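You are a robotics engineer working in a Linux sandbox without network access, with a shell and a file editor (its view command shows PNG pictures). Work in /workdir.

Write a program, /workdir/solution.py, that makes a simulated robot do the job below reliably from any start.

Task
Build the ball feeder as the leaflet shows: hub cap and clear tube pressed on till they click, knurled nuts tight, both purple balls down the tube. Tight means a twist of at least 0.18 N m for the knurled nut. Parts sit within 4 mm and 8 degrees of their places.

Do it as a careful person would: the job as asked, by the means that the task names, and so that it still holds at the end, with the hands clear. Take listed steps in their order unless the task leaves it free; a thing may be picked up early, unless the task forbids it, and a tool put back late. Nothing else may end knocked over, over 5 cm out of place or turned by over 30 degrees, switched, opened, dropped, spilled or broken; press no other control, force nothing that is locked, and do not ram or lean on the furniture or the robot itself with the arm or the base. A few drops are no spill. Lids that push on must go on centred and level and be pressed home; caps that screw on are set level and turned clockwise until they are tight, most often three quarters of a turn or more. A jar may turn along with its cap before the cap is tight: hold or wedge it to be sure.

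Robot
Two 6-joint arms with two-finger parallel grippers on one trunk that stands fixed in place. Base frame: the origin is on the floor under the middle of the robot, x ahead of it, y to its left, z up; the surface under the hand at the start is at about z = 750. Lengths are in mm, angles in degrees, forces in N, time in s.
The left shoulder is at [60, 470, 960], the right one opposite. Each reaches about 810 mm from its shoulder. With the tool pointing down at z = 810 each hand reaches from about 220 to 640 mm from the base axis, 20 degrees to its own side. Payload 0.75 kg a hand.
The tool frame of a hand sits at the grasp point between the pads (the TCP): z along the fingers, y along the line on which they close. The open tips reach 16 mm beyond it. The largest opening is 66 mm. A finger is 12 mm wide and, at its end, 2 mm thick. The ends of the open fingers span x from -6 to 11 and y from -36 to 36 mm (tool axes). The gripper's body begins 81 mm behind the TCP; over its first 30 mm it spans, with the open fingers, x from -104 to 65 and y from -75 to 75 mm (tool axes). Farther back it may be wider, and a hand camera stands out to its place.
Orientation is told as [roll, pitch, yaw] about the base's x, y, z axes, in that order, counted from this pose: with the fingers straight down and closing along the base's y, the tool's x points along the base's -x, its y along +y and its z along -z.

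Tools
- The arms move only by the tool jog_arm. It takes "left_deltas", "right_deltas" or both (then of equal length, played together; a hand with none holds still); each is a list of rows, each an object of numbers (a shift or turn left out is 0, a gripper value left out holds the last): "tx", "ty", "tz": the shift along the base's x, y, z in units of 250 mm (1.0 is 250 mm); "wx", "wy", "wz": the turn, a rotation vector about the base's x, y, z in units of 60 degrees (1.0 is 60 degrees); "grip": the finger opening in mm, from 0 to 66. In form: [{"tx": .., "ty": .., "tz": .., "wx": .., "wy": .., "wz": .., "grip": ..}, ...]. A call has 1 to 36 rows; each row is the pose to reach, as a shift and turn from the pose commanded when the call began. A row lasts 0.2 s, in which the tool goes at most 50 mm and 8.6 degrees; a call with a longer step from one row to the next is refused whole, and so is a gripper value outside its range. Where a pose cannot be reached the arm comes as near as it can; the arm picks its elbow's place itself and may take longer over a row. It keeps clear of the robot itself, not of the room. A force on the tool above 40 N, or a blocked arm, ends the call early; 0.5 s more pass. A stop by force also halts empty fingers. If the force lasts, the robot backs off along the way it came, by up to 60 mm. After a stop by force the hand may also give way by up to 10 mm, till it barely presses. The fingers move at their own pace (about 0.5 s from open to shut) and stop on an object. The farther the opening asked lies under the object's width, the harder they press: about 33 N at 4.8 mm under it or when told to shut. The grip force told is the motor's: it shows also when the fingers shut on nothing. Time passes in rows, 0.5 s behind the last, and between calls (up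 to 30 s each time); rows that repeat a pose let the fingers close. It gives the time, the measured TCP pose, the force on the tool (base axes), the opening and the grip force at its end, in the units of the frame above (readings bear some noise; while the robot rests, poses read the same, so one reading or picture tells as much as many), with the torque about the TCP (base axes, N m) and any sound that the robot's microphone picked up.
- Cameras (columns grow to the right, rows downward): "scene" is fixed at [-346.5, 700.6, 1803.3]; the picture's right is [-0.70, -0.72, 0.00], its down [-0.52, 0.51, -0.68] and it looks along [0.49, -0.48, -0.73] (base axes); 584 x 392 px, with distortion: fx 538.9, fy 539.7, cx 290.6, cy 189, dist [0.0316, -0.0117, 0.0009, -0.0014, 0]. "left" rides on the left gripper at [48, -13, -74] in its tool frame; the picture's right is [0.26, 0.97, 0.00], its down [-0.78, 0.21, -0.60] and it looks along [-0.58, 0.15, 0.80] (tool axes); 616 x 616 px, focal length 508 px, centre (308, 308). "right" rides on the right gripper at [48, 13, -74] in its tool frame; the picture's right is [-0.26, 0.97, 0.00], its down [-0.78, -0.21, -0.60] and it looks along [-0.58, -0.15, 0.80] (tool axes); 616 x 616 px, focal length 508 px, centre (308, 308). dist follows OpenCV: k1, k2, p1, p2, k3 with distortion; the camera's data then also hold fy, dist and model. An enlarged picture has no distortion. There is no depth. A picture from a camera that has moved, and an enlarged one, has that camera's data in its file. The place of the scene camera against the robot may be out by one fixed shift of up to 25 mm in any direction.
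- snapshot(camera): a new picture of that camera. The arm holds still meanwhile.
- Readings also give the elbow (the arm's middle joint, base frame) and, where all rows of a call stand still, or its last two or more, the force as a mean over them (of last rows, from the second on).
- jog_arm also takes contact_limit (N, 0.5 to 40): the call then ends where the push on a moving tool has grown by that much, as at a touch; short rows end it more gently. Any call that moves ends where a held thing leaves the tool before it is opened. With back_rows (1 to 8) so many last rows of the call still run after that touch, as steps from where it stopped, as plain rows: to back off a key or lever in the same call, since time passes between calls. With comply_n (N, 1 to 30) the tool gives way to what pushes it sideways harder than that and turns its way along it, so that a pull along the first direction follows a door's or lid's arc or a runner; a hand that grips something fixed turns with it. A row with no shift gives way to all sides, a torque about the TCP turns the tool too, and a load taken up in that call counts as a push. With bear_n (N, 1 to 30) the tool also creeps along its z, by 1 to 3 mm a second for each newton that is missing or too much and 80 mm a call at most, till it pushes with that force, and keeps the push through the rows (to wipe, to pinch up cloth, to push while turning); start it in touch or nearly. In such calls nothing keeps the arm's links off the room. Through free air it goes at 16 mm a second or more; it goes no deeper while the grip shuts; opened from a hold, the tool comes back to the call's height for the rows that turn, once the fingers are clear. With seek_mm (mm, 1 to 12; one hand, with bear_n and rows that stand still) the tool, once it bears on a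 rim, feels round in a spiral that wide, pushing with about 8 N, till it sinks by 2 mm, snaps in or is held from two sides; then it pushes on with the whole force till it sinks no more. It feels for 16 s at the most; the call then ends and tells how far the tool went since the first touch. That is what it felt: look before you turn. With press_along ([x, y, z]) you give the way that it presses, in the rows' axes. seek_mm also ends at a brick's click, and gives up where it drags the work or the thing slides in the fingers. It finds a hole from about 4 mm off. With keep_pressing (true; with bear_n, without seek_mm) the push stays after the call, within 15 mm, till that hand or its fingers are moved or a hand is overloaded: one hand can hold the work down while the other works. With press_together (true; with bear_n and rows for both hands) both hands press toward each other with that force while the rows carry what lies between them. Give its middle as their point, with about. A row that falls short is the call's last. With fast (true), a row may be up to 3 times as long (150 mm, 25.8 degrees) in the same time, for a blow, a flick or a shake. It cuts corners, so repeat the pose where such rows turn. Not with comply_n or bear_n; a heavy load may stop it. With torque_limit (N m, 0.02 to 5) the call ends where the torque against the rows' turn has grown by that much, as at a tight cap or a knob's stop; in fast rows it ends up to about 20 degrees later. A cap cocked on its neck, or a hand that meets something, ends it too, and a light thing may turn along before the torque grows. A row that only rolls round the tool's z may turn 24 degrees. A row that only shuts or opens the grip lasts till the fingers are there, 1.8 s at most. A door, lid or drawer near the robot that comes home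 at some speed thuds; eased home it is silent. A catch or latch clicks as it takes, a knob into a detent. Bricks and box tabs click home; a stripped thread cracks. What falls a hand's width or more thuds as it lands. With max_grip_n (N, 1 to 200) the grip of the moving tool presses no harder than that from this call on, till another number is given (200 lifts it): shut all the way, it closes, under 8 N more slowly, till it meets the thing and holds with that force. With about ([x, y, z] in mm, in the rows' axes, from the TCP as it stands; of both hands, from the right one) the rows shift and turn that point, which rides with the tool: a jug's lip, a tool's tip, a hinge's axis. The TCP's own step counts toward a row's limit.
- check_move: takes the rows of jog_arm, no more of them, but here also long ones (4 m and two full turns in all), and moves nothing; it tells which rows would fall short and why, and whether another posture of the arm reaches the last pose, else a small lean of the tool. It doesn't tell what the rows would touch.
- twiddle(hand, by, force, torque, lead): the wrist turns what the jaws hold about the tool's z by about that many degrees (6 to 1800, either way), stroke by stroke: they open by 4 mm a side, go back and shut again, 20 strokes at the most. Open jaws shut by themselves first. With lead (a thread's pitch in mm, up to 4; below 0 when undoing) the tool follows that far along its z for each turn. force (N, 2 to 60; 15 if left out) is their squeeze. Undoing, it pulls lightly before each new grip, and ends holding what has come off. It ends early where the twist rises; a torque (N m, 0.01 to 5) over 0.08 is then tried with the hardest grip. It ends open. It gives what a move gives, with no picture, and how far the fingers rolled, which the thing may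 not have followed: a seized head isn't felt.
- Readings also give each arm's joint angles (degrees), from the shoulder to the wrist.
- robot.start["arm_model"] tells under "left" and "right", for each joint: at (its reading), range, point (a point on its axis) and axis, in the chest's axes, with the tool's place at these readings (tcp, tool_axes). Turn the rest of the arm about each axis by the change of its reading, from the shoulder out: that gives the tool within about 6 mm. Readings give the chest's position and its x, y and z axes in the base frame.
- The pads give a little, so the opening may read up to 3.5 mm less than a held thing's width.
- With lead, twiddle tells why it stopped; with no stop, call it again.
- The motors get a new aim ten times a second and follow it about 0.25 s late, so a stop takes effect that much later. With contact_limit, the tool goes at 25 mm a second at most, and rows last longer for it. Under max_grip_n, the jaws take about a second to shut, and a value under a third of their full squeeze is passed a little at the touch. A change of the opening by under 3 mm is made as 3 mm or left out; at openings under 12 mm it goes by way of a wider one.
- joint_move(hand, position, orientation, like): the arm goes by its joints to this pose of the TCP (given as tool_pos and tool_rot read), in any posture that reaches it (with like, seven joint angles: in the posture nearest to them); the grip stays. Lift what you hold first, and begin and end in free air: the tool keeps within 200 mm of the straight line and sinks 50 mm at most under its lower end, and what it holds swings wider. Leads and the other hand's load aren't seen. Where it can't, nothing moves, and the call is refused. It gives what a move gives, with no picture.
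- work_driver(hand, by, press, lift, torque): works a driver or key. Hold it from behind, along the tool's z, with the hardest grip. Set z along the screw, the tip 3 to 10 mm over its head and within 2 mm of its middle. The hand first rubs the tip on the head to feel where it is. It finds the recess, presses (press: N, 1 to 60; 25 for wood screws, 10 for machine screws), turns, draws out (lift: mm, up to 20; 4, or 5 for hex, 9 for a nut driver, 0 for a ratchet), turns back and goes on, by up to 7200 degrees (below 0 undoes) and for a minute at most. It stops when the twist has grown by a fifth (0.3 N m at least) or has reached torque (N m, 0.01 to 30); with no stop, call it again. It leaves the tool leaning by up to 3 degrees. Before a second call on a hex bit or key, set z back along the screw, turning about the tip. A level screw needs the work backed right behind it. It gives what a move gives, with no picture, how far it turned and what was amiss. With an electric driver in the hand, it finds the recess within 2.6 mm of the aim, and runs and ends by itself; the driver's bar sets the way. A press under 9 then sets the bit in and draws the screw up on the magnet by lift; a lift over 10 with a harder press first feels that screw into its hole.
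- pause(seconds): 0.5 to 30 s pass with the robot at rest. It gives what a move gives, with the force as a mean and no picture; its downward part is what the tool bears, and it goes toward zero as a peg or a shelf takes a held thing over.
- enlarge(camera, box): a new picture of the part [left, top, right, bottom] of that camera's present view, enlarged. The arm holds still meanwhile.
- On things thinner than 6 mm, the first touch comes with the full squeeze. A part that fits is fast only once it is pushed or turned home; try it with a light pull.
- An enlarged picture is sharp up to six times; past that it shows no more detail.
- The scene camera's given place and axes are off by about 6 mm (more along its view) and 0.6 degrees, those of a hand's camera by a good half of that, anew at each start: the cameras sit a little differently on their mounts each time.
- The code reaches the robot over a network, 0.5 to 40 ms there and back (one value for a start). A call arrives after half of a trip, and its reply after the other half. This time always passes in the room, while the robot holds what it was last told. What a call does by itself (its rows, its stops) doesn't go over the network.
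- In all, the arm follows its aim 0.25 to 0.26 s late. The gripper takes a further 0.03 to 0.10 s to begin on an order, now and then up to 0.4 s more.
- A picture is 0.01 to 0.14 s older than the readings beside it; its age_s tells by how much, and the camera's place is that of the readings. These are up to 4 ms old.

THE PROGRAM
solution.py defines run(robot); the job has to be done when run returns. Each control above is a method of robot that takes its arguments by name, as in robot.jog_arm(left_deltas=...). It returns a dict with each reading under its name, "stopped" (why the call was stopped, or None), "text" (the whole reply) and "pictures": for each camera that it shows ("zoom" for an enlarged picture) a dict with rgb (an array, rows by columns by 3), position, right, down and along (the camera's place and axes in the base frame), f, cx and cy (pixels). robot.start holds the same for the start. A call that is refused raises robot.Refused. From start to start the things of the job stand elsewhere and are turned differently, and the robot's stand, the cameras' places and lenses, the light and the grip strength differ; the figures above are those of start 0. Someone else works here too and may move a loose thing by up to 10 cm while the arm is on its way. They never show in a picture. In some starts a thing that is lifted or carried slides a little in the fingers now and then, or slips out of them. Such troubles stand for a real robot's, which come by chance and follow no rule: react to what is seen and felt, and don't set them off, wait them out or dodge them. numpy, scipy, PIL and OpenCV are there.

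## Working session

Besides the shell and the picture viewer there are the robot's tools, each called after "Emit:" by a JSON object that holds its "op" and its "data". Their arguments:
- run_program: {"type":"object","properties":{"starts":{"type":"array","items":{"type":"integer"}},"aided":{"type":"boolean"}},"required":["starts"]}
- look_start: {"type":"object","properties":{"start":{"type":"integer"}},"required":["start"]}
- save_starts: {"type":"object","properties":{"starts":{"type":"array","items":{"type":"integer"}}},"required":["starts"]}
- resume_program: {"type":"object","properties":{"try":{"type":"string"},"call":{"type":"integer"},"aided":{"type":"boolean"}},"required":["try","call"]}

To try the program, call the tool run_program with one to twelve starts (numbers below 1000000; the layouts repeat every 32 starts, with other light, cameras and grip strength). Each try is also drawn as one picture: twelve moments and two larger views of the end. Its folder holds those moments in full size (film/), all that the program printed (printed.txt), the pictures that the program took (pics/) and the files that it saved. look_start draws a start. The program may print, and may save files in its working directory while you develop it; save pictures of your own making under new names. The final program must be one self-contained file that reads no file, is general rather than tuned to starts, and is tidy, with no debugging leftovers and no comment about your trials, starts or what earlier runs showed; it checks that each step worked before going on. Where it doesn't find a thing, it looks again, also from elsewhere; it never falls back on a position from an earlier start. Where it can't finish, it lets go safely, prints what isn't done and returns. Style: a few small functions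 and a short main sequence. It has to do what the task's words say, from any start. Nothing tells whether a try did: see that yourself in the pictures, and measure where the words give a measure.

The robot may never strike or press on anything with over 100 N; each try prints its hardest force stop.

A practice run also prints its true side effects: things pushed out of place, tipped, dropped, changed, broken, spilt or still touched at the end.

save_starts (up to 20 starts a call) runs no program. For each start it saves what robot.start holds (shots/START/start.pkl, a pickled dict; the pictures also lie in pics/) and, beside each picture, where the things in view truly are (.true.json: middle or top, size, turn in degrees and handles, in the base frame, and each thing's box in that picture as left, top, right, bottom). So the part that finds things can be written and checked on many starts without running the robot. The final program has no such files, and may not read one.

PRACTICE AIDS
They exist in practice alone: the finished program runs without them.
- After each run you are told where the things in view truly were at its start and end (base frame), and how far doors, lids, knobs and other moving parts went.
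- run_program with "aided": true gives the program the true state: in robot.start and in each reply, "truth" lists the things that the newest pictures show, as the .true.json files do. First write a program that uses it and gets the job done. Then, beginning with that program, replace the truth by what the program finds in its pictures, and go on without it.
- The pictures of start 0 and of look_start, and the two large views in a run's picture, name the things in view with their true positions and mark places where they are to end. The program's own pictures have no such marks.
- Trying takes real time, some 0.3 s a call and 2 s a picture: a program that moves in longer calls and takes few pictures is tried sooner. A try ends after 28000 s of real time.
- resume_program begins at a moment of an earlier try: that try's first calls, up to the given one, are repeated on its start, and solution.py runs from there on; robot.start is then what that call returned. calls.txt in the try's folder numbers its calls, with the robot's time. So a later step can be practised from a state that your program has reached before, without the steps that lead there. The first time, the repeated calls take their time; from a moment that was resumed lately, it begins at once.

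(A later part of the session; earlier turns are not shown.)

```bash
cd /workdir && cat src/f_plan.py src/g_handle.py src/h_mount.py
```

```text
# ---------------------------------------------------------------- choosing grips

APPROACH = 70
HAND_CORNERS = np.vstack([PALM_SKIN[ConvexHull(PALM_SKIN).vertices], FINGER_TIP])
PUT_DOWN_COST = 4


def reach_costs(arm, tools, lift):
    """How awkward the tool poses are for the arm, with the way to them from behind and from above."""
    stages = (tools, tools @ pose((0, 0, -APPROACH)), above(tools, lift))
    tilt, roll = 180 - lean(tools), np.abs(tools[..., 2, 1])
    return np.max([arm.strain(arm.joints(T)) for T in stages], 0) + (tilt / 45) ** 2 + (roll / .15) ** 2


def finger_room(bench, part, T, tool, gap):
    """How much room the hand has round the part at the pose T, and on its way there."""
    palm = carry(tool, np.vstack([PALM_SKIN, PALM_SKIN[::3] - (0, 0, APPROACH)]))
    fingers = carry(tool, hand_skin(gap))
    return min(bench.distance(fingers, [part], np.interp(elevation(fingers), (-3, 0, 1.3), (.8, 2, 8))),
               bench.clearance(palm, [part], 24) / 3, part.kind.shape.distance(carry(inv(T), palm), 16) / 2)


def crowding(room):
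    return 6 * (1 - min(room, 8) / 8) ** 2 if room > .8 else np.inf


class Station:
    """A place of a part, and for each arm, like pose and grip what it costs to hold the part there."""

    def __init__(self, bench, part, T, lift=40, rest=False):
        self.bench, self.part, self.T, self.rest, self.checked = bench, part, T, rest, set()
        self.poses = T @ part.kind.symmetry
        self.tools = self.poses[:, None] @ part.kind.grips
        lowest = (self.tools[..., 2, :3] @ HAND_CORNERS.T).min(-1) + self.tools[..., 2, 3]
        usable = (np.abs(self.tools[..., 2, 1]) < .6) & (self.tools[..., 2, 2] < -.15)
        usable &= lowest > floor_under(T[:3, 3]) + .8
        self.costs = np.full((2,) + usable.shape, np.inf)
        if usable.any():
            for costs, arm in zip(self.costs, bench.arms):
                costs[usable] = reach_costs(arm, self.tools[usable], lift)

    def check(self, side, grip):
        """Adds the cost of crowding to the best like pose. True if it was added before."""
        like = self.costs[side, :, grip].argmin()
        if (like, grip) in self.checked:
            return True
        gap = self.part.kind.widths[grip] + 7
        room = finger_room(self.bench, self.part, self.T, self.tools[like, grip], gap)
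        self.costs[:, like, grip] += crowding(room)
        self.checked.add((like, grip))
        return False


def rest_places(bench, part):
    """Free places on the mat where the part can be put down to be gripped anew."""
    kind, others, groups = part.kind, bench.things([part]), []
    obstacles = np.vstack([carry(T, shape.skin(15)) for shape, T in others[:1] + others[2:]]
                          + [FITTINGS.skin(25)])[:, :2]
    middle = (bench.arms[0].calibration[13] + bench.arms[1].calibration[13]) / 2
    spots = np.array([(x, y) for x in range(-150, 41, 10) for y in range(-300, 301, 10)], float)
    room = norm(spots[:, None] - obstacles, axis=2).min(1)
    worth = np.where(room > 20, np.minimum(room, 60) - .1 * np.abs(spots[:, 1] - middle), -np.inf)
    postures = kind.stands[:]
    if part.T is not None and min(abs(lean(part.T) - lean(T)) for T in postures) > 15:
        postures.append(pose(-part.T[:3, 3]) @ part.T)
    turns = [spin(yaw) @ posture for posture in postures
             for yaw in range(0, 360 // len(kind.symmetry) if posture[2, 2] > .99 else 360, 20)]

    def free(T):
        points = carry(T, kind.skin)
        return (floor_under(points + (-8, 0, 0)).min() == 0
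                and bench.clearance(points + (0, 0, 12), [part], 12) > 11
                and norm(points[::5, None, :2] - obstacles, axis=2).min() > 12)

    while sum(map(bool, groups)) < 10 and np.isfinite(worth.max()):
        spot = spots[worth.argmax()]
        worth[norm(spots - spot, axis=1) < 45] = -np.inf
        groups.append(list(filter(free, (resting(kind.shape, turn, spot) for turn in turns))))
    return sum(groups, [])


def cheapest_route(stations):
    """The cost and the carries (from, to, arm, grip) that bring a part from the first to the last."""
    grip_costs = stations[0].part.kind.grip_costs
    costs = np.array([station.costs.min(1) for station in stations])
    while True:
        to_go, rounds = np.r_[np.full(len(stations) - 1, np.inf), 0], []
        for _ in range(4 if len(stations) > 2 else 1):
            arrive = costs + to_go[:, None, None]
            arrive[0] = np.inf
            total = (costs + arrive.min(0) + grip_costs).reshape(len(stations), -1)
            rounds.append((total.argmin(1), arrive.argmin(0)))
            to_go = np.r_[total.min(1)[:-1] + PUT_DOWN_COST, 0]
        if not np.isfinite(to_go[0]):
            return np.inf, []
        route, here = [], 0
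        for choices, targets in rounds[::-1]:
            side, grip = divmod(choices[here], len(grip_costs))
            route.append((here, targets[side, grip], side, grip))
            here = targets[side, grip]
            if here == len(stations) - 1:
                break
        fresh = [k for a, b, side, grip in route for k in (a, b) if not stations[k].check(side, grip)]
        if not fresh:
            return to_go[0] - PUT_DOWN_COST, [(stations[a], stations[b], *way) for a, b, *way in route]
        for k in fresh:
            costs[k] = stations[k].costs.min(1)


def levelled(kind, T):
    """The like pose of a round part whose y axis is level."""
    if kind.name == "ball":
        return pose(carry(T, kind.shape.middle) - kind.shape.middle)
    return T @ spin(np.degrees(np.arctan2(T[2, 1], T[2, 0]))) if kind.round else T


def plan(bench, part):
    """The next carry: the arm, the part's pose, the grip, and a place to rest it or None for its seat."""
    here = Station(bench, part, levelled(part.kind, part.T))
    for side, tool in part.failures:
        here.costs[side] += 3 * np.exp(-3 * ((here.tools - tool)[..., :3, :3] ** 2).sum((-2, -1)))
    seat = Station(bench, part, bench.seat(part), part.entry + 30)
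    seat.costs[..., part.kind.grip_costs >= MAKESHIFT] = np.inf
    cost, route = cheapest_route([here, seat])
    if cost > PUT_DOWN_COST + 3:
        rests = [Station(bench, part, T, rest=True) for T in rest_places(bench, part)]
        cost, route = cheapest_route([here, *rests, seat])
    if not route:
        raise Trouble("no way to carry the " + part.name)
    _, target, side, grip = route[0]
    say("plan", part.name, "cost %.1f" % cost, [(bench.arms[s].side, carry(part.kind.grips[g], PAD).round(1).tolist(), "tilts", [round(float(180 - lean(k.tools[k.costs[s, :, g].argmin(), g]))) for k in (a, b)], b.T[:3, 3].round()) for a, b, s, g in route])
    return bench.arms[side], here.poses[here.costs[side, :, grip].argmin()], grip, target.T if target.rest else None


# ---------------------------------------------------------------- looking for parts, picking and placing

FINE = (2, 1.5, 1, .7, .5, .4)


def search(bench, views, parts, fall=None):
    """Gives those of the parts a pose that the views show. Returns the places of weaker finds."""
    kind, others = parts[0].kind, bench.things(parts)
    finds = Search(views, kind, others).finds()
    if fall is not None and not (finds and finds[0][0] > CLEAR):
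        finds += [(.75 * score, T) for score, T in TumbleSearch(views, kind, others, fall).finds()]
        finds.sort(key=lambda find: -find[0])
    say("search", kind.name, *["%.2f %s %.0f |" % (s, T[:3, 3].round(1), lean(T)) for s, T in finds[:4]])
    sure = [T for score, T in finds if score > FOUND][:len(parts)]
    for part, T in zip(parts, sorted(sure, key=lambda T: -T[1, 3])):
        part.T = T
    return [carry(T, kind.shape.middle) for score, T in finds[len(sure):] if score > SUSPECT][:2]


def survey(bench, views):
    """Seeks all loose parts whose place is not known in these views."""
    for kind in KINDS.values():
        missing = [part for part in bench.loose() if part.kind is kind and part.T is None]
        suspects = search(bench, views, missing) if missing else []
        for part in missing:
            part.leads = suspects[:]


def locate(bench, part):
    """Measures a loose part from near by. If it is not there, looks all over the bench from new sides."""
    fallen = part.fall is not None
    part.leads = [part.fall] * fallen + part.leads
    for turn in (0, -50, 45, None):
        for _ in range(5):
            if part.T is None and not part.leads:
                break
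            spot = part.leads.pop(0) if part.T is None else part.middle
            distance, turns = (250, (-55, -5, 45)) if fallen else (200, (-40, 35))
            views = bench.view_round(bench.nearest_arm(spot), spot, distance + part.kind.shape.radius, turns)
            if bench.perched(part):
                score, part.T = refine(views, part.kind, part.T, bench.things([part]), (2, 2, 2, 3, 3, 3))
                if score > FOUND:
                    return
            part.T = None
            search(bench, views, [part], spot if fallen else None)
            if part.T is not None and norm(part.middle - spot) < 30:
                return
        if turn is not None:
            survey(bench, [view for arm in bench.arms for view in bench.sweep(arm, turn)])
    raise Trouble("the %s was not found" % part.name)


def track(bench, part, views):
    """Refines the pose of a loose part. Trouble if it is not where it was."""
    others = bench.things([part])
    score, T = refine(views, part.kind, part.T, others, (2, 2, .3, .5, .5, 3))
    say("   track %.2f" % score, offset(T, part.T))
    newest = agreement(views[-1:], part.kind, T, others)[0]
    if score < .8 * FOUND or newest < .15 or norm(offset(T, part.T)[:3]) > 6:
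        raise Trouble("the %s is not where it was" % part.name)
    part.T = T


def opening(bench, part, tool, width):
    """The widest opening of the fingers that leaves them room round the part."""
    gaps = [min(width + margin, OPEN) for margin in (20, 15, 11, 8)]
    return max(gaps, key=lambda gap: min(finger_room(bench, part, part.T, tool, gap), (gap - width) / 2.5))


def line_up(arm, goal, points, tolerance, tries, leeway=1.5):
    """Corrects the tool's pose till the points that ride with it are over their places.

    They may stay too high by the leeway, or where the hand stands on something.
    """
    for attempt in range(tries):
        if arm.force[2] > 9:
            goal = above(goal, max(0, arm.tool()[2, 3] + .5 - goal[2, 3]))
            arm.relax()
        errors = carry(goal, points) - carry(arm.tool(), points)
        say("   line_up %.2f" % norm(errors[:, :2], axis=1).max(), errors.mean(0), offset(goal, arm.tool())[3:])
        if norm(errors[:, :2], axis=1).max() < tolerance * (1 + attempt / 6) and errors[:, 2].mean() > -leeway:
            break
        arm.correct(.8 * offset(goal, arm.tool()))


def pick(bench, arm, part, grip):
    """Grips the part and lifts it."""
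    hold, width = inv(part.kind.grips[grip]), part.kind.widths[grip]

    def tool(back=0):
        return part.T @ inv(hold) @ pose((0, 0, -back))

    bench.travel(arm, arm.joints(tool(APPROACH)))
    views = [bench.look(arm)]
    track(bench, part, views)
    arm.straight(tool(30), pace=14)
    views.append(bench.look(arm))
    track(bench, part, views)
    gap = opening(bench, part, tool(), width)
    arm.straight(tool(14), grip=gap)
    arm.straight(tool(), pace=6)
    line_up(arm, tool(), [PAD], 1.2, 5)
    before = inv(arm.tool()) @ part.T
    arm.grip(0, 2)
    say("   closed", arm.gap, arm.reply[arm.side + "_grasp_force"], "moved", offset(before @ inv(part.T) @ arm.tool(), np.eye(4)))
    if not width - 5.5 < arm.gap < width + 2:
        arm.grip(gap)
        arm.straight(tool(APPROACH))
        raise Trouble("the grip missed the " + part.name)
    part.hold = part.grasp = squared(moved(before, offset(inv(arm.tool()) @ part.T, before) / 2), hold)
    arm.held, part.T, part.width, part.leads, part.fall = part, None, arm.gap, [part.middle], None
    arm.straight(above(arm.tool(), max(45, part.entry + 10)))


def squared(hold, wish):
    """The hold once the fingers have centred the part and turned it square to their pads."""
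    step = offset(hold @ inv(wish) @ pose(PAD), pose(PAD)) * (1, 0, 1, 0, 1, 0)
    return moved(pose(PAD), step) @ pose(-PAD) @ wish


def check_hold(arm, view):
    """Measures how the part lies in the fingers, where it may have slid."""
    part, view = arm.held, copy(view)
    view.T, view.fingers = inv(arm.tool(view.angles)) @ view.T, view.fingers[:2]
    score, part.hold = polish([view], part.kind, part.grasp, (), (.6, .15, .6, .2, 1.5, .2), FINE, PAD)
    say("   hold %.2f" % score, offset(part.hold @ inv(part.grasp) @ pose(PAD), pose(PAD)), "gap", arm.gap)
    shifts, guesses, slides = patch(10.5, 1.5)[:, [0, 2, 1]], [], []
    for pitch in range(-32, 33, 4) if part.name != "ball" else [0]:
        T = pose(PAD, (0, pitch, 0)) @ pose(-PAD) @ part.grasp
        worth = agreement([view], part.kind, T, (), shifts, 1.5) - .002 * (norm(shifts, axis=1) + abs(pitch) / 2)
        guesses.append((worth.max(), pose(shifts[worth.argmax()]) @ T))
    for _, guess in sorted(guesses, key=lambda guess: -guess[0])[:3]:
        other, T = polish([view], part.kind, guess, (), (2, .15, 2, .2, 4, .2), FINE, PAD)
        slides.append((other - .005 * norm(offset(T, part.grasp)[3:]), T))
    other, T = max(slides, key=lambda slide: slide[0])
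    say("   other %.2f" % other)
    if other > max(score + .12, FOUND):
        say("   SLID %.2f" % other, offset(T @ inv(part.grasp) @ pose(PAD), pose(PAD)))
        part.hold = part.grasp = T


def holding_costs(bench, arm, goal, lift):
    """For each like pose of the goal, what it costs to bring the part there as it is held."""
    part = arm.held
    likes = goal @ part.kind.symmetry
    tools = likes @ inv(part.hold)
    costs = np.where(tools[:, 2, 2] < 0, reach_costs(arm, tools, lift), np.inf)
    costs[costs > costs.min() + 6] = np.inf
    for i in np.flatnonzero(np.isfinite(costs)):
        costs[i] += crowding(max(1, finger_room(bench, part, likes[i], tools[i], arm.gap + 9)))
    return costs


def best_way(bench, arm, goal, lift):
    """The turn from the goal to the like pose that suits the hand best."""
    costs = holding_costs(bench, arm, goal, lift)
    if not np.isfinite(costs.min()):
        raise Trouble("the %s cannot be brought there as it is held" % arm.held.name)
    return arm.held.kind.symmetry[costs.argmin()]


def let_go(bench, arm):
    """Opens the fingers as far as there is room, and backs away."""
    arm.relax()
    part, tool = arm.held, arm.tool()
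    part.T, arm.held = tool @ part.hold, None
    arm.grip(opening(bench, part, tool, arm.gap + 1.5), 2)
    arm.straight(tool @ pose((0, 0, -15)), above(tool @ pose((0, 0, -45)), 25))


def lower_to(arm, goal, force=6.):
    """Lowers the tool to the goal, unless the force holds it up. Gives the height that is left."""
    for _ in range(12):
        height = arm.tool()[2, 3] - goal[2, 3]
        say("   lower", offset(arm.tool(), goal)[:3], "led %.1f" % (arm.tool()[2, 3] - arm.tool(arm.aimed)[2, 3]), arm.force)
        if height < .8 or arm.force[2] > force:
            break
        arm.shift(np.r_[0, 0, -np.clip(height + 2, 4, 20), 0, 0, 0])
    return arm.tool()[2, 3] - goal[2, 3]


def put_down(bench, arm, place):
    """Stands the part on the mat."""
    part = arm.held
    place = place @ best_way(bench, arm, place, 40)
    bench.travel(arm, arm.joints(above(place, 40) @ inv(part.hold)))
    check_hold(arm, bench.look(arm))
    arm.straight(above(place, 12) @ inv(part.hold))
    arm.aimed = arm.angles
    if lower_to(arm, above(place, -.5) @ inv(part.hold)) > 8:
        raise Trouble("something lies under the " + part.name)
    let_go(bench, arm)


def set_aside(bench, arm):
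    """Puts what the hand holds down on the free place that it reaches best."""
    places = rest_places(bench, arm.held)
    if not places:
        raise Trouble("there is no room for the " + arm.held.name)
    put_down(bench, arm, min(places, key=lambda T: holding_costs(bench, arm, T, 40).min()))


def fetch(bench, part):
    """Gets the part into a hand that can bring it to its seat, by way of rests on the mat if need be."""
    for _ in range(4):
        locate(bench, part)
        arm, part.T, grip, rest = plan(bench, part)
        part.failures.append((bench.arms.index(arm), part.T @ part.kind.grips[grip]))
        pick(bench, arm, part, grip)
        part.failures.pop()
        if rest is None:
            return arm
        put_down(bench, arm, rest)
    raise Trouble("no grip brings the %s to its seat" % part.name)


# ---------------------------------------------------------------- mounting

CLICKING = ("cap", "tube")
# Rounds of tries to get a part in: how far beside the seat's middle each one aims.
AIMS = [[(0, 0)] * 3, [(0, 0), (.9, 0), (-.5, .8), (-.5, -.8)],
        [(0, 0), (1.1, 1.1), (-1.1, 1.1), (-1.1, -1.1), (1.1, -1.1)]]


def check_both(bench, arm):
    """Looks at the held part and the work below it. False if the work has moved."""
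    view = bench.look(arm)
    check_hold(arm, view)
    arm.place(view)
    return bench.check_base(view)


def hover(bench, arm, part):
    """Brings the part over its seat. Gives the turn that it goes in with."""
    for sure in (False, True):
        way = best_way(bench, arm, bench.seat(part), part.entry + 30)
        bench.travel(arm, arm.joints(above(bench.seat(part) @ way, part.entry + 30) @ inv(part.hold)))
        if check_both(bench, arm) or sure:
            return way
        bench.find_base()


def has_entered(bench, arm, part, way, ends):
    """Lowers the part just into its seat. A long one that catches at one end only tips in the fingers."""
    seat, long = bench.seat(part) @ way, part.entry > 40
    if lower_to(arm, above(seat, max(part.entry - 4 - 2 * long, 0)) @ inv(part.hold), 7.5) > 1.5:
        return False
    if long:
        check_hold(arm, bench.look(arm))
    say("   ends", carry(arm.tool() @ part.hold @ inv(way), ends)[:, 2] - seat[2, 3] - part.entry)
    return not long or carry(arm.tool() @ part.hold @ inv(way), ends)[:, 2].max() < seat[2, 3] + part.entry - 2


def slide_in(bench, arm, part, way, aim):
    """Lowers the part into its seat as far as it slides. False if it met a rim and was lifted again."""
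    def tool(height):
        return pose((*aim, height)) @ bench.seat(part) @ way @ inv(part.hold)

    arm.straight(tool(part.entry + 16), pace=7)
    check_both(bench, arm)
    arm.straight(tool(part.entry + 4), pace=4)
    ends = np.outer((-1, 1), (part.kind.shape.high[0] * (not part.kind.round), 0, 0))
    line_up(arm, tool(part.entry + 4), carry(part.hold @ inv(way), ends), .5, 8, leeway=4)
    arm.aimed = arm.angles
    entered = part.entry == 0 or has_entered(bench, arm, part, way, ends)
    if entered and lower_to(arm, tool(0), 7.5) < 3.5:
        say("   left %.1f" % (arm.tool() - tool(0))[2, 3], arm.force)
        return True
    say("   RIM", offset(arm.tool() @ part.hold, tool(0) @ part.hold), aim)
    arm.relax()
    arm.straight(above(arm.tool(), 12), tool(part.entry + 26))
    return False


def insert(bench, arm, part):
    """Tries to slide the part in, and measures the work anew after each round of tries."""
    for aims in AIMS:
        way = hover(bench, arm, part)
        if any(slide_in(bench, arm, part, way, aim) for aim in aims):
            return
        bench.find_base()
    raise Trouble("the %s does not go in" % part.name)


def press(arm, point):
    """Presses down on the point harder and harder. True once something clicks."""
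    lowest = arm.tool()[2, 3] - 8
    for force in (8, 13, 18, 23, 28, 32, 32):
        if arm.clicked or arm.tool()[2, 3] < lowest:
            break
        arm.push(point, .8 * (arm.force * (.5, .5, 1) - (0, 0, force)))
        say("   push", force, arm.tool()[:3, 3], arm.force)
    return arm.clicked


def mount(bench, part):
    """Fetches the part and puts it on its seat."""
    say("=====", part.name)
    arm = fetch(bench, part)
    arm.clicked = False
    insert(bench, arm, part)
    part.placed = part.name not in CLICKING or press(arm, bench.seat(part)[:3, 3])
    let_go(bench, arm)
    if not part.placed:
        raise Trouble("the %s did not click" % part.name)


def review(bench, part):
    """Looks at the work and measures where the part sits. Trouble if that is not its seat."""
    kind, part.mounted = part.kind, False
    views = bench.find_base()
    seat, others = bench.seat(part), bench.things([part])
    if part.name == "nut":
        seat[2, 3] = min(part.T[2, 3], seat[2, 3])
    for turns in ((), (-70, 0, 70)):
        views += bench.view_round(bench.busy, seat[:3, 3], 220, turns)
        score, T = refine(views, kind, seat, others, (1, 1, 2, 2, 2, 2))
        step = offset(T, seat)
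        seated = norm(step[:3]) < 3 and norm(step[3:]) < 5
        upright, met = fit(views, kind.shape, pose(step[:3] * seated) @ seat, (.7, .7, .7, .1, .1, 1.5),
                           FINE[1:4], others)
        say("   review %.2f met %.2f" % (score, met), offset(T, bench.seat(part)), offset(upright, bench.seat(part)))
        if seated if score > FOUND else met > .5:
            part.T, part.mounted = upright, True
            return
    part.T, part.placed, part.fall = T if score > FOUND else None, False, seat[:3, 3]
    raise Trouble("the %s does not sit in its place" % part.name)


def review_balls(bench, ball):
    """Looks for the last ball at the foot of the tube: it stands that high only on top of the first."""
    ball.T, ball.leads, tube = None, [], ball.host
    if ball is not bench.parts[-1]:
        return
    views = bench.find_base()
    for turns in ((), (-60, 0, 60)):
        views += bench.view_round(bench.busy, tube.T[:3, 3], 200, turns, 15)
        crown = carry(tube.T, patch(3, 1.5, (9,)))
        shares = [sample(view.mask("lilac"), view.project(crown)).mean() / 255
                  for view in views if view.shows(crown, bench.things([tube])).all()]
        say("   balls", np.array(shares))
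        if shares and np.median(shares) > .5:
            return
    ball.placed = False
    raise Trouble("the tube does not show both balls")
```

```bash
cd /workdir && cat src/i_nut.py src/j_main.py src/b_models.py dev/hook.py dev/t12.py
```

```text
# ---------------------------------------------------------------- tightening the nuts

KNURL = np.array([0, 0, 10.5])
NUT_GAP = 46
NUT_DOWN = 86  # a nut that stands higher than this is not on the bridge yet
NUT_CAUGHT = 88.5  # a nut that stands higher than this after three turns has not caught the thread
THREAD = 9 * 360  # half as much again as a nut has to be turned


def round_nut(part, yaws, tilt):
    """Tool poses with the pads at the middle of the nut's knurl."""
    return np.array([pose(carry(part.T, KNURL)) @ hand_pose(yaw, tilt) @ pose(-PAD) for yaw in yaws])


def stroke_plan(bench, part):
    """The arm, the tilt and the yaws, in clockwise order, of the best stroke round the nut."""
    yaws, options = np.arange(360, -360, -10), []
    for arm in bench.arms:
        for tilt in range(0, 56, 5):
            tools = round_nut(part, yaws, tilt)
            angles = arm.joints(tools)
            strain = np.maximum(arm.strain(angles), arm.strain(arm.joints(above(tools, 12))))
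            good = strain < 1
            lowest = above(tools[good], NUT_DOWN - 3 - part.T[2, 3])
            good[good] = [finger_room(bench, part, part.T, T, NUT_GAP) > 1 for T in lowest]
            strain[~good | (np.abs(np.diff(angles, axis=0, prepend=angles[:1])).max(1) > 25)] = np.inf
            for count in range(6, 19, 2):
                costs = np.lib.stride_tricks.sliding_window_view(strain, count).max(1)
                first = costs.argmin()
                options.append((costs[first] + tilt / 40 + 8 / count, arm, tilt, yaws[first:first + count]))
    cost, *way = min(options, key=lambda option: option[0])
    say("stroke %.2f" % cost, way[0].side, "tilt", way[1], "yaws", way[2][0], way[2][-1], "sweep", way[2][0] - way[2][-1], way[0].joints(round_nut(part, way[2][[0, -1]], way[1])).round().ravel())
    if not np.isfinite(cost):
        raise Trouble("no hand can turn the nut")
    return way


def follow_nut(bench, part, shift):
    """Notes that the nut has shifted so, and the base with it."""
    bench.move_base(pose(shift * (1, 1, 0)) @ bench.base)
    part.T = above(part.T, shift[2])


def watch_nut(bench, arm, part):
    """Measures where the nut is."""
    score, T = refine([bench.look(arm)], part.kind, part.T, (), (2, 2, 1, .2, .2, .2))
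    say("   nut %.2f" % score, T[:3, 3], "pad off", carry(inv(arm.tool()) @ T, KNURL) - PAD)
    if score < FOUND:
        raise Trouble("the nut is out of sight")
    follow_nut(bench, part, T[:3, 3] - part.T[:3, 3])


def turn(arm, middle, drift, sweep, rate, **options):
    """Turns the hand clockwise about the upright through its point. True if it was resisted.

    To keep the base in place it bears down, aslant against the drift so far, and before a quick
    turn waits for that push.
    """
    tool = arm.tool()
    axis = pose(carry(tool, middle))
    turns = np.r_[np.zeros(5 * (rate > 4)), np.linspace(0, sweep, int(sweep / rate) + 2)]
    poses = forward(arm.joints(np.array([axis @ spin(-a) @ inv(axis) @ tool for a in turns])))
    swings = (poses[1:] - poses[0])[:, :3].reshape(-1, 4)
    pivot = middle - np.linalg.lstsq(swings[:, :3], swings @ np.r_[middle, 1], rcond=.1)[0]
    slant = pose((*np.clip(-drift / 5, -1.5, 1.5), -5))
    down = unit(offset(forward(arm.joints(slant @ tool)), poses[0])[:3])
    try:
        arm.send(offset(poses[1:], poses[0]) * (0, 0, 0, 1, 1, 1), bear_n=8, press_along=down.tolist(),
                 about=(poses[0, :3, :3] @ pivot).tolist(), **options)
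    except Resisted:
        return True
    finally:
        arm.aimed, arm.slack = arm.angles, np.zeros(6)
        say("   by %.1f" % offset(tool, arm.tool())[5], "pivot", pivot - middle)
    return offset(tool, arm.tool())[5] < sweep - 12


def stroke(bench, arm, part, tilt, yaws, rate, **options):
    """Grips the nut, turns it through the yaws, lets go and swings back. True if it resisted."""
    watch_nut(bench, arm, part)
    start = round_nut(part, yaws[:1], tilt)[0]
    arm.straight(start, pace=5)
    line_up(arm, start, [PAD], 1.8, 2)
    middle = carry(inv(arm.tool()) @ part.T, KNURL) * (1, 0, 1)
    arm.grip(0)
    say("   gripped", arm.gap, arm.reply[arm.side + "_grasp_force"], arm.force, arm.torque, "moved", carry(arm.tool(), middle) - carry(part.T, KNURL))
    if arm.gap < 21:
        raise Trouble("the grip missed the nut")
    resisted = turn(arm, middle, (part.T - part.seat)[:2, 3], yaws[0] - yaws[-1], rate, **options)
    bench.allow_slide()
    say("   turned", "RESISTED" * bool(resisted), options, carry(arm.tool(), middle) - carry(part.T, KNURL), arm.force, arm.torque, "about nut %.2f" % (arm.torque + np.cross(arm.tool()[:3, 3] - carry(arm.tool(), middle), arm.force) / 1000)[2])
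    arm.push(carry(arm.tool(), middle), (0, 0, max(arm.force[2], 0)))
    arm.grip(NUT_GAP)
    say("   opened", arm.gap, carry(arm.tool(), middle) - carry(part.T, KNURL), arm.force)
    tools = round_nut(part, yaws, tilt)
    reached = max(2, norm(arm.joints(tools) - arm.angles, axis=1).argmin())
    back = [above(T, min(4.5 * k, 9)) for k, T in enumerate(tools[reached::-1])]
    arm.follow(between(arm.joints(np.array(back))), fast=True)
    return resisted


def pull_up(bench, arm, part, tilt, yaws):
    """Two slow, short strokes and a trial. True if the nut then bears the twist that is asked for."""
    for _ in range(2):
        stroke(bench, arm, part, tilt, yaws[:4], 2, torque_limit=.4)
    return stroke(bench, arm, part, tilt, yaws[:4], 1.5, torque_limit=.19)


def tighten(bench, part):
    """Runs the nut down till it is on the bridge and resists, or the pads have long been slipping."""
    say("=====", "tighten")
    arm, tilt, yaws = stroke_plan(bench, part)
    bench.travel(arm, arm.joints(round_nut(part, yaws, tilt)[0] @ pose((0, 0, -35))), NUT_GAP)
    watch_nut(bench, arm, part)
    arm.straight(above(round_nut(part, yaws, tilt)[0], 9))
    heights = [part.T[2, 3]]
    for turned in range(0, THREAD, yaws[0] - yaws[-1]):
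        height = np.median(heights[-3:])
        if turned > 3 * 360 and height > NUT_CAUGHT:
            break
        down = height < NUT_DOWN
        resisted = stroke(bench, arm, part, tilt, yaws, 8, comply_n=2, torque_limit=.15 if down else .3)
        heights.append(part.T[2, 3])
        if down and resisted and pull_up(bench, arm, part, tilt, yaws):
            break
    arm.straight(above(arm.tool(), 40))
    review(bench, part)
    if part.T[2, 3] > NUT_DOWN:
        part.placed = part.mounted = part.T[2, 3] < NUT_CAUGHT
        raise Trouble("the nut does not run down")


# ---------------------------------------------------------------- the job

TRIES = 7


def note_fall(bench, part, T):
    """Notes where to look for a part that has slipped out at the pose T: it may have dropped into its seat."""
    part.fall = np.r_[carry(T, part.kind.shape.middle)[:2], 20]
    if norm((T - bench.seat(part))[:2, 3]) < 4:
        part.T, part.placed = bench.seat(part), part.name not in CLICKING


def free_hand(bench, arm):
    """Lets the hand press on nothing and raises it, opened unless it still holds its part."""
    arm.read(bench.robot.pause(seconds=1))
    part, tool = arm.held, arm.tool()
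    if arm.lost_hold():
        say("   LOST", part.name, arm.gap, arm.tool()[:3, 3])
        note_fall(bench, part, tool @ part.hold)
        arm.held = None
    arm.relax()
    if bench.clearance(carry(tool, bench.load(arm))) < 20:
        if arm.held:
            arm.straight(above(tool, part.entry + 25), pace=7)
        else:
            arm.grip(max(arm.gap, min(arm.gap + 10, NUT_GAP)))
            arm.straight(tool @ pose((0, 0, -15)), above(tool @ pose((0, 0, -45)), 25))


def recover(bench, thorough):
    """Frees the hands after trouble, and finds out how the work stands."""
    for arm in bench.arms:
        free_hand(bench, arm)
    bench.allow_slide()
    bench.find_base()
    if thorough:
        views = [view for arm in bench.arms for view in bench.sweep(arm)]
        for part in bench.loose():
            if not bench.perched(part):
                part.T = None
        survey(bench, views)
    for arm in bench.arms:
        if arm.held:
            set_aside(bench, arm)


def explore(bench):
    """Calibrates both arms and finds the base and the parts."""
    views = [view for arm in bench.arms for view in bench.calibrate(arm)]
    bench.move_base(bench.follow_base(views)[0])
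    survey(bench, views)


def install(bench, part):
    """Does one step of the leaflet, and tries again after trouble. True once it is done."""
    for attempt in range(TRIES):
        try:
            if attempt:
                recover(bench, thorough=attempt % 3 == 0)
            if not part.placed:
                mount(bench, part)
            (review_balls if part.name == "ball" else review)(bench, part)
            if part.name == "nut":
                tighten(bench, part)
            return True
        except (Trouble, ValueError) as trouble:
            say("TROUBLE", _tb.format_exc() if isinstance(trouble, ValueError) else trouble)
            print("%s: %s" % (part.name, trouble))
    return False


def clear_hands(bench):
    """Puts down what a hand still holds, and takes both arms away from the work."""
    for _ in range(3):
        try:
            for arm in bench.arms:
                free_hand(bench, arm)
                if arm.held:
                    set_aside(bench, arm)
            for arm in bench.arms:
                bench.park(arm)
            return
        except (Trouble, ValueError) as trouble:
            print("While clearing the hands:", trouble)


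def run(robot):
    bench = Bench(robot)
    say("bench", bench)
    to_do = list(bench.parts)
    try:
        explore(bench)
    except Trouble as trouble:
        print(trouble)
    else:
        while to_do and install(bench, to_do[0]):
            to_do.pop(0)
    clear_hands(bench)
    print("Not done: " + ", ".join(part.name for part in to_do) if to_do else "The ball feeder is built.")

# ---------------------------------------------------------------- the kit and the gripper

POSTS = [(32, 62), (32, -62)]
MAT = np.array([(-175, -340), (75, 340)])
TABLE_LEVEL = -7
GRID = 20

SLAB = Shape([box(-62, 62, -80, 80, 0, 18, .5)])
BASE = Shape(
    [*SLAB.solids, box(-14, 14, 30.6, 41.7, 18, 43.5, .3), box(-14, 14, -19, -10.6, 18, 43.5, .3),
     box(-14, -10.7, -10.6, 30.6, 18, 25.5), box(10.7, 14, -10.6, 30.6, 18, 25.5),
     box(-58.5, 14.6, -54, -51.4, 18, 21), box(-58.5, 14.6, -22.8, -20.2, 18, 21),
     box(-58.5, -55.9, -54, -20.2, 18, 21), box(12, 14.6, -54, -20.2, 18, 21)]
    + [lathe([(8, 18), (8, 51)], *post) for post in POSTS]
    + [lathe([(3, 51), (3, 97.8), (1.8, 99)], *post, 16) for post in POSTS])
SERVO = Shape([box(-20, 20, -10, 10, 0, 36, 1), box(-27, 27, -9, 9, 26, 28.5, .2),
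               lathe([(9, 36), (9, 39)], 10), box(5.5, 14.5, -4.5, 4.5, 39, 55, .4),
               lathe([(2.5, 55), (2.5, 74.8), (1.3, 76)], 10, 0, 16),
               box(-17, -11, -4, 4, 36, 37.4)])
CHUTE = Shape([Solid([(x, y, z) for x in xs for y, z in ((-33, 0), (33, 0), (-33, a), (33, b))])
               for xs, a, b in (((-13.5, -10.7), 16, 28), ((10.7, 13.5), 16, 28),
                                ((-10.7, 10.7), 5, 18.7))])
SHELF = Shape([box(-72, 72, -20, 20, 0, 5, .3)], [hole(3.6, 5, x) for x in (-62, 62)])
WHEEL = Shape([lathe([(46, 0), (46, 18)], sides=64), lathe([(9.5, 18), (9.5, 29.2), (8.7, 30)])],
              [hole(3, 30)] + [hole(10.5, 18, *c) for c in ((32, 0), (0, 32), (-32, 0), (0, -32))])
CAP = Shape([lathe([(9, 0), (9, 12), (7, 14)])])
BRIDGE = Shape([box(-72, 72, -17, 17, 20.5, 27.5, .3),
                lathe([(16.5, 27.5), (16.5, 34.3), (15.8, 35)], sides=32)]
               + [lathe([(8, 0), (8, 20.5)], x) for x in (-62, 62)],
               [hole(13.5, 35), hole(3.55, 27.5, -62), hole(3.55, 27.5, 62)])
NUT = Shape([lathe([(13, 5), (13, 13.2), (12.2, 14)], sides=32), lathe([(5.4, 0), (5.4, 5)])],
            [hole(3.3, 14)])
TUBE = Shape([lathe([(13, 0), (13, 52)], sides=32)])
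BALL = Shape([lathe([(9.5 * np.sin(a), 9.5 - 9.5 * np.cos(a)) for a in np.linspace(.1, 3.04, 11)])])
# What is fixed to the work board (the ball tray, the shelf's two rests) and the leaflet behind it.
FITTINGS = Shape([box(-130, -94, 208, 297, 0, 8, pitch=99)]
                 + [box(10, 60, y - 4, y + 4, 0, 8, pitch=99) for y in (-255, -185)]
                 + [Solid([(x, y, z) for y in (-245, 185)
                           for x, z in ((82, -7), (278, 262), (330, -7))], 99)])
# The table beyond the work board, where other people's things stand.
BACK_OF_TABLE = Shape([box(x, 700, y, y + width, TABLE_LEVEL, 115, pitch=999)
                       for x, y, width in ((120, -245, 1200), (220, -440, 195), (100, -900, 460))])

FINGERS_DOWN = np.diag([-1., 1, -1, 1])
PAD = np.array([3.3, 0, 12])
FINGER_TIP = [(-1.65, 0, 16.1), (8.33, 0, 16.1), (-1.65, 1.9, 16.1), (8.33, 1.9, 16.1),
              (-17.2, 4.25, -28), (19, 4.25, -28), (-20, 21.3, -28), (17.1, 21.3, -28)]
FINGER_ROOT = FINGER_TIP[4:] + [(x, y, z) for x in (-28, 28) for y in (6, 28) for z in (-46, -74)]


def finger(side, corners):
    return Solid(np.array(corners) * (1, side, 1), 1.)


FINGERS = {side: Shape([finger(side, FINGER_TIP), finger(side, FINGER_ROOT)]) for side in (-1, 1)}
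FINGER_SKIN = {side: shape.skin(3) for side, shape in FINGERS.items()}
PALM = Shape([box(*size, pitch=99) for size in (
    (-22, 30, -75, 75, -101, -74), (30, 66, -25, 25, -96, -71), (-112, -20, -25, 25, -140, -96),
    (-40, 40, -40, 40, -240, -101))])
PALM_SKIN = PALM.skin(9)
HAND_POINTS = np.vstack([PALM.corners] + [(FINGERS[1].skin(18) + (0, 33, 0)) * (1, k, 1) for k in (-1, 1)])


def hand_skin(gap):
    """Points on the gripper's fingers, in the tool frame."""
    return np.vstack([FINGER_SKIN[side] + (0, side * gap / 2, 0) for side in (-1, 1)])


def finger_tips(gap):
    """Points on the edges of the fingers' front parts."""
    return np.vstack([FINGERS[side].solids[0].edges[::2, :3] + (0, side * gap / 2, 0) for side in (-1, 1)])


def hand_pose(yaw, tilt=0):
    """Fingers down, the camera looking toward yaw; a tilt points the fingers that way too."""
    return spin(yaw) @ pose(turn=(0, -tilt, 0)) @ FINGERS_DOWN


def spins(step):
    return np.array([spin(angle) for angle in range(0, 360, step)])


def roll(angle):
    return pose(turn=(angle, 0, 0))


class Kind:
    """One sort of part: its looks, the turns that leave it alike, its ways to lie and to be gripped.

    A grip is a point for the pads, turns of the part's y axis that give closing lines, a width and
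    a cost; shallow grips cost more. It lies rolled about its x axis, and can be stood rolled so.
    """

    def __init__(self, name, shape, colour, symmetry, grips, rolls=(0,), marks=(), stands=()):
        self.name, self.shape, self.colour, self.symmetry = name, shape, colour, symmetry
        self.skin, self.round, self.marks = shape.skin(4), len(symmetry) > 4, marks
        self.postures, self.stands = [roll(a) for a in rolls], [roll(a) for a in (0, *stands)]
        self.chances = [1] + [.93] * (len(rolls) - 1)
        grips = [(pose(point) @ line @ hand_pose(0, tilt) @ pose(-PAD), width, cost)
                 for point, lines, width, cost in grips for line in lines for tilt in range(-180, 180, 5)]
        grips = [(T, width, cost) for T, width, cost in grips
                 if shape.distance(carry(T, finger_tips(width + 3)), 1) > -.3]
        self.grips, self.widths, self.grip_costs = map(np.array, zip(*grips))


ROUND, ALONG_Y, BOTH_Y, BOTH_X = spins(10), spins(360), spins(180), spin(90) @ spins(180)
END_FOR_END = pose((0, 0, 52)) @ roll(180)
MAKESHIFT = 10  # the cost of a grip that only serves to turn a fallen part over
KINDS = {kind.name: kind for kind in [
    Kind("wheel", WHEEL, "yellow", spins(90),
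         [((0, 0, 24), ROUND[:9], 19, 0), ((0, 0, 25.5), ROUND[:9], 19, 1)]),
    Kind("servo", SERVO, "black", spins(360),
         [((0, 0, 29), BOTH_Y, 20, 0), ((8, 0, 29), BOTH_Y, 20, 0), ((10, 0, 48), spins(90), 9, 1)],
         (0, 90, -90), [("white", (-14, 0, 37.4)), ("brass", (10, 0, 50))]),
    Kind("chute", CHUTE, "red", spins(360),
         [((0, y, 13), BOTH_X, 27, -y / 20) for y in (0, -12)]
         + [((0, y, 11 + y / 11), roll(95) @ BOTH_Y, 22 + y / 5.5, MAKESHIFT) for y in (-18, 0, 18)],
         stands=(-90,)),
    Kind("shelf", SHELF, "pale", spins(180),
         [((x, 0, z), ALONG_Y, 40, abs(x) / 80 + .9 * (z + .5))
          for x in (-54, -20, 0, 20, 54) for z in (-.5, 2.5, 5.5, 7.3)]),
    Kind("bridge", BRIDGE, "blue", spins(180),
         [((x, 0, z), ALONG_Y, 34, abs(x) / 80 + .6 * (z - 20))
          for x in (-54, -25, 0, 25, 54) for z in (20, 25.5)]
         + [((0, 0, z), BOTH_X[:1], 33, MAKESHIFT) for z in (33, 34.5)]
         + [((x, 0, 9), BOTH_X[:1], 16, MAKESHIFT + 1) for x in (-62, 62)], stands=(90,)),
    Kind("cap", CAP, "red", ROUND,
         [((0, 0, 8), ALONG_Y, 18, 0), ((2, 0, 9), ALONG_Y, 18, 2), ((0, 0, 6), ALONG_Y, 18, MAKESHIFT)],
         (0, 40, 90, 180), stands=(90,)),
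    Kind("nut", NUT, "brass", ROUND,
         [((0, 0, z), ALONG_Y, 26, .7 * abs(z - 7)) for z in (6, 7.5, 10, 13)], (0, 90, 180), stands=(90,)),
    Kind("ball", BALL, "purple", ROUND, [((0, 0, 7.5), ALONG_Y, 19, 0), ((0, 0, 9.5), ALONG_Y, 19, 2)]),
    Kind("tube", TUBE, "haze", np.r_[ROUND, END_FOR_END @ ROUND],
         [((0, 0, z), ALONG_Y, 26, 0) for z in (30, 40)], (90, 0), stands=(90,))]}


# ================= development hook (not part of the final program)
import pickle as _pk, time as _tm, traceback as _tb, os as _os
np.set_printoptions(precision=2, suppress=True, linewidth=220)
_LOG = open('log.txt', 'w'); _REC = dict(views=[], calls=[], notes=[]); _N = [0, 0.]
_B = [None]; _TRUTH = {}
def say(*a):
    if str(a[0]) == 'bench': _B[0] = a[1]; return
    print('%4d %6.1f' % tuple(_N), *a, file=_LOG, flush=True)
    if str(a[0]) == '=====': _REC.setdefault('states', []).append((_N[0], _state()))
_KEPT = [None]
def _keep(x): _KEPT[0] = x; return ''
def _state():
    b = _B[0]
    return _pk.dumps(dict(base=b.base, more={k: v for k, v in b.__dict__.items() if k not in ('robot', 'parts', 'arms', 'base', 'busy')}, busy=b.arms.index(b.busy), parts=[{k: v for k, v in p.__dict__.items() if k not in ('kind', 'host', 'seat', 'entry')} for p in b.parts], arms=[{**{k: v for k, v in a.__dict__.items() if k not in ('robot', 'reply', 'held')}, 'held': b.parts.index(a.held) if a.held else None} for a in b.arms]))
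class _Spy:
    def __init__(s, r): s._r = r; s.start = r.start; s.Refused = r.Refused
    def __getattr__(s, name):
        def call(**kw):
            _N[0] += 1
            t = _tm.time(); r = getattr(s._r, name)(**kw); _REC['notes'].append((_N[0], name, _tm.time() - t, r.get('time_s', _N[1]) - _N[1])); _N[1] = r.get('time_s', _N[1])
            _REC['calls'].append((_N[0], name, kw, {k: v for k, v in r.items() if k != 'pictures'}))
            extra = [l for l in r['text'].split('\n') if 'out of reach' in l or not l.startswith(('left', 'right', 'chest', 'time_s', 'taken', 'truth'))]
            if extra or r['stopped']: say('   ', name, {k: v for k, v in kw.items() if 'deltas' not in k}, '|', ' | '.join(extra))
            return r
        return call
_place = Arm.place
def _place2(arm, view):
    _place(arm, view)
    if not hasattr(view, 'rec'): view.rec = dict(n=_N[0], side=arm.side, f=view.f, centre=view.centre, given=view.given, angles=view.angles, gap=arm.gap); _REC['views'].append(view.rec)
    if _B[0]: view.rec.update(base=_B[0].base, parts=[(p.T, p.hold) for p in _B[0].parts], held=arm.held and _B[0].parts.index(arm.held))
    view.rec.update(T=view.T, fingers=[T for s, T in view.fingers], tone=view.mat_tone, tool=arm.tool(view.angles))
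Arm.place = _place2
_run = run
def run(robot):
    t0 = _tm.process_time()
    try: _run(_Spy(robot))
    except Exception: say(_tb.format_exc()); print(_tb.format_exc()[-500:])
    finally:
        say('cpu', _tm.process_time() - t0); _pk.dump(_REC, open('rec.pkl', 'wb'))
# offline planner test with the true layouts
exec(open('/workdir/dev/off.py').read())
import lay
NAMES={'servo':'servo','chute':'ball chute','shelf':'shelf plate','wheel':'pocket wheel','cap':'hub cap','bridge':'tube bridge','nut':'knurled nut','tube':'clear tube','ball':'purple ball'}
class R: pass
def mock(s):
    r=R(); r.start=pickle.load(open('/workdir/shots/%d/start.pkl'%s,'rb')); bench=Bench(r); TT=lay.things(s); b=[t for t in TT if t['name']=='feeder base'][0]['centre']; o=np.array([b[0],b[1],757])
    for arm in bench.arms: arm.calibration[12:15]=arm.shoulder-o
    for p in bench.parts:
        c=[t for t in TT if t['name']==NAMES[p.name]]
        if not c: p.T=resting(p.kind.shape,np.eye(4),(-150,0)); continue
        t=c[0]; TT.remove(t); tilt=t['tilt']
        turn=spin(t['yaw']+(90 if p.name in('tube',) else 0))@pose(turn=(tilt if tilt>10 else 0,0,0))
        p.T=resting(p.kind.shape,turn,np.array(t['centre'])-o)
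        if p.name=='shelf': p.T=above(p.T,8)
    return bench
if __name__=='__main__':
  for s in map(int,sys.argv[1:]):
    bench=mock(s); print('start',s)
    for p in bench.parts:
        t0=time.time()
        try: plan(bench,p)
        except Trouble as e: print('  !!',e)
        if time.time()-t0>1: print('   %.1fs'%(time.time()-t0))
        p.T=bench.seat(p); p.mounted=True
        if p.name=='ball': p.T=None
```

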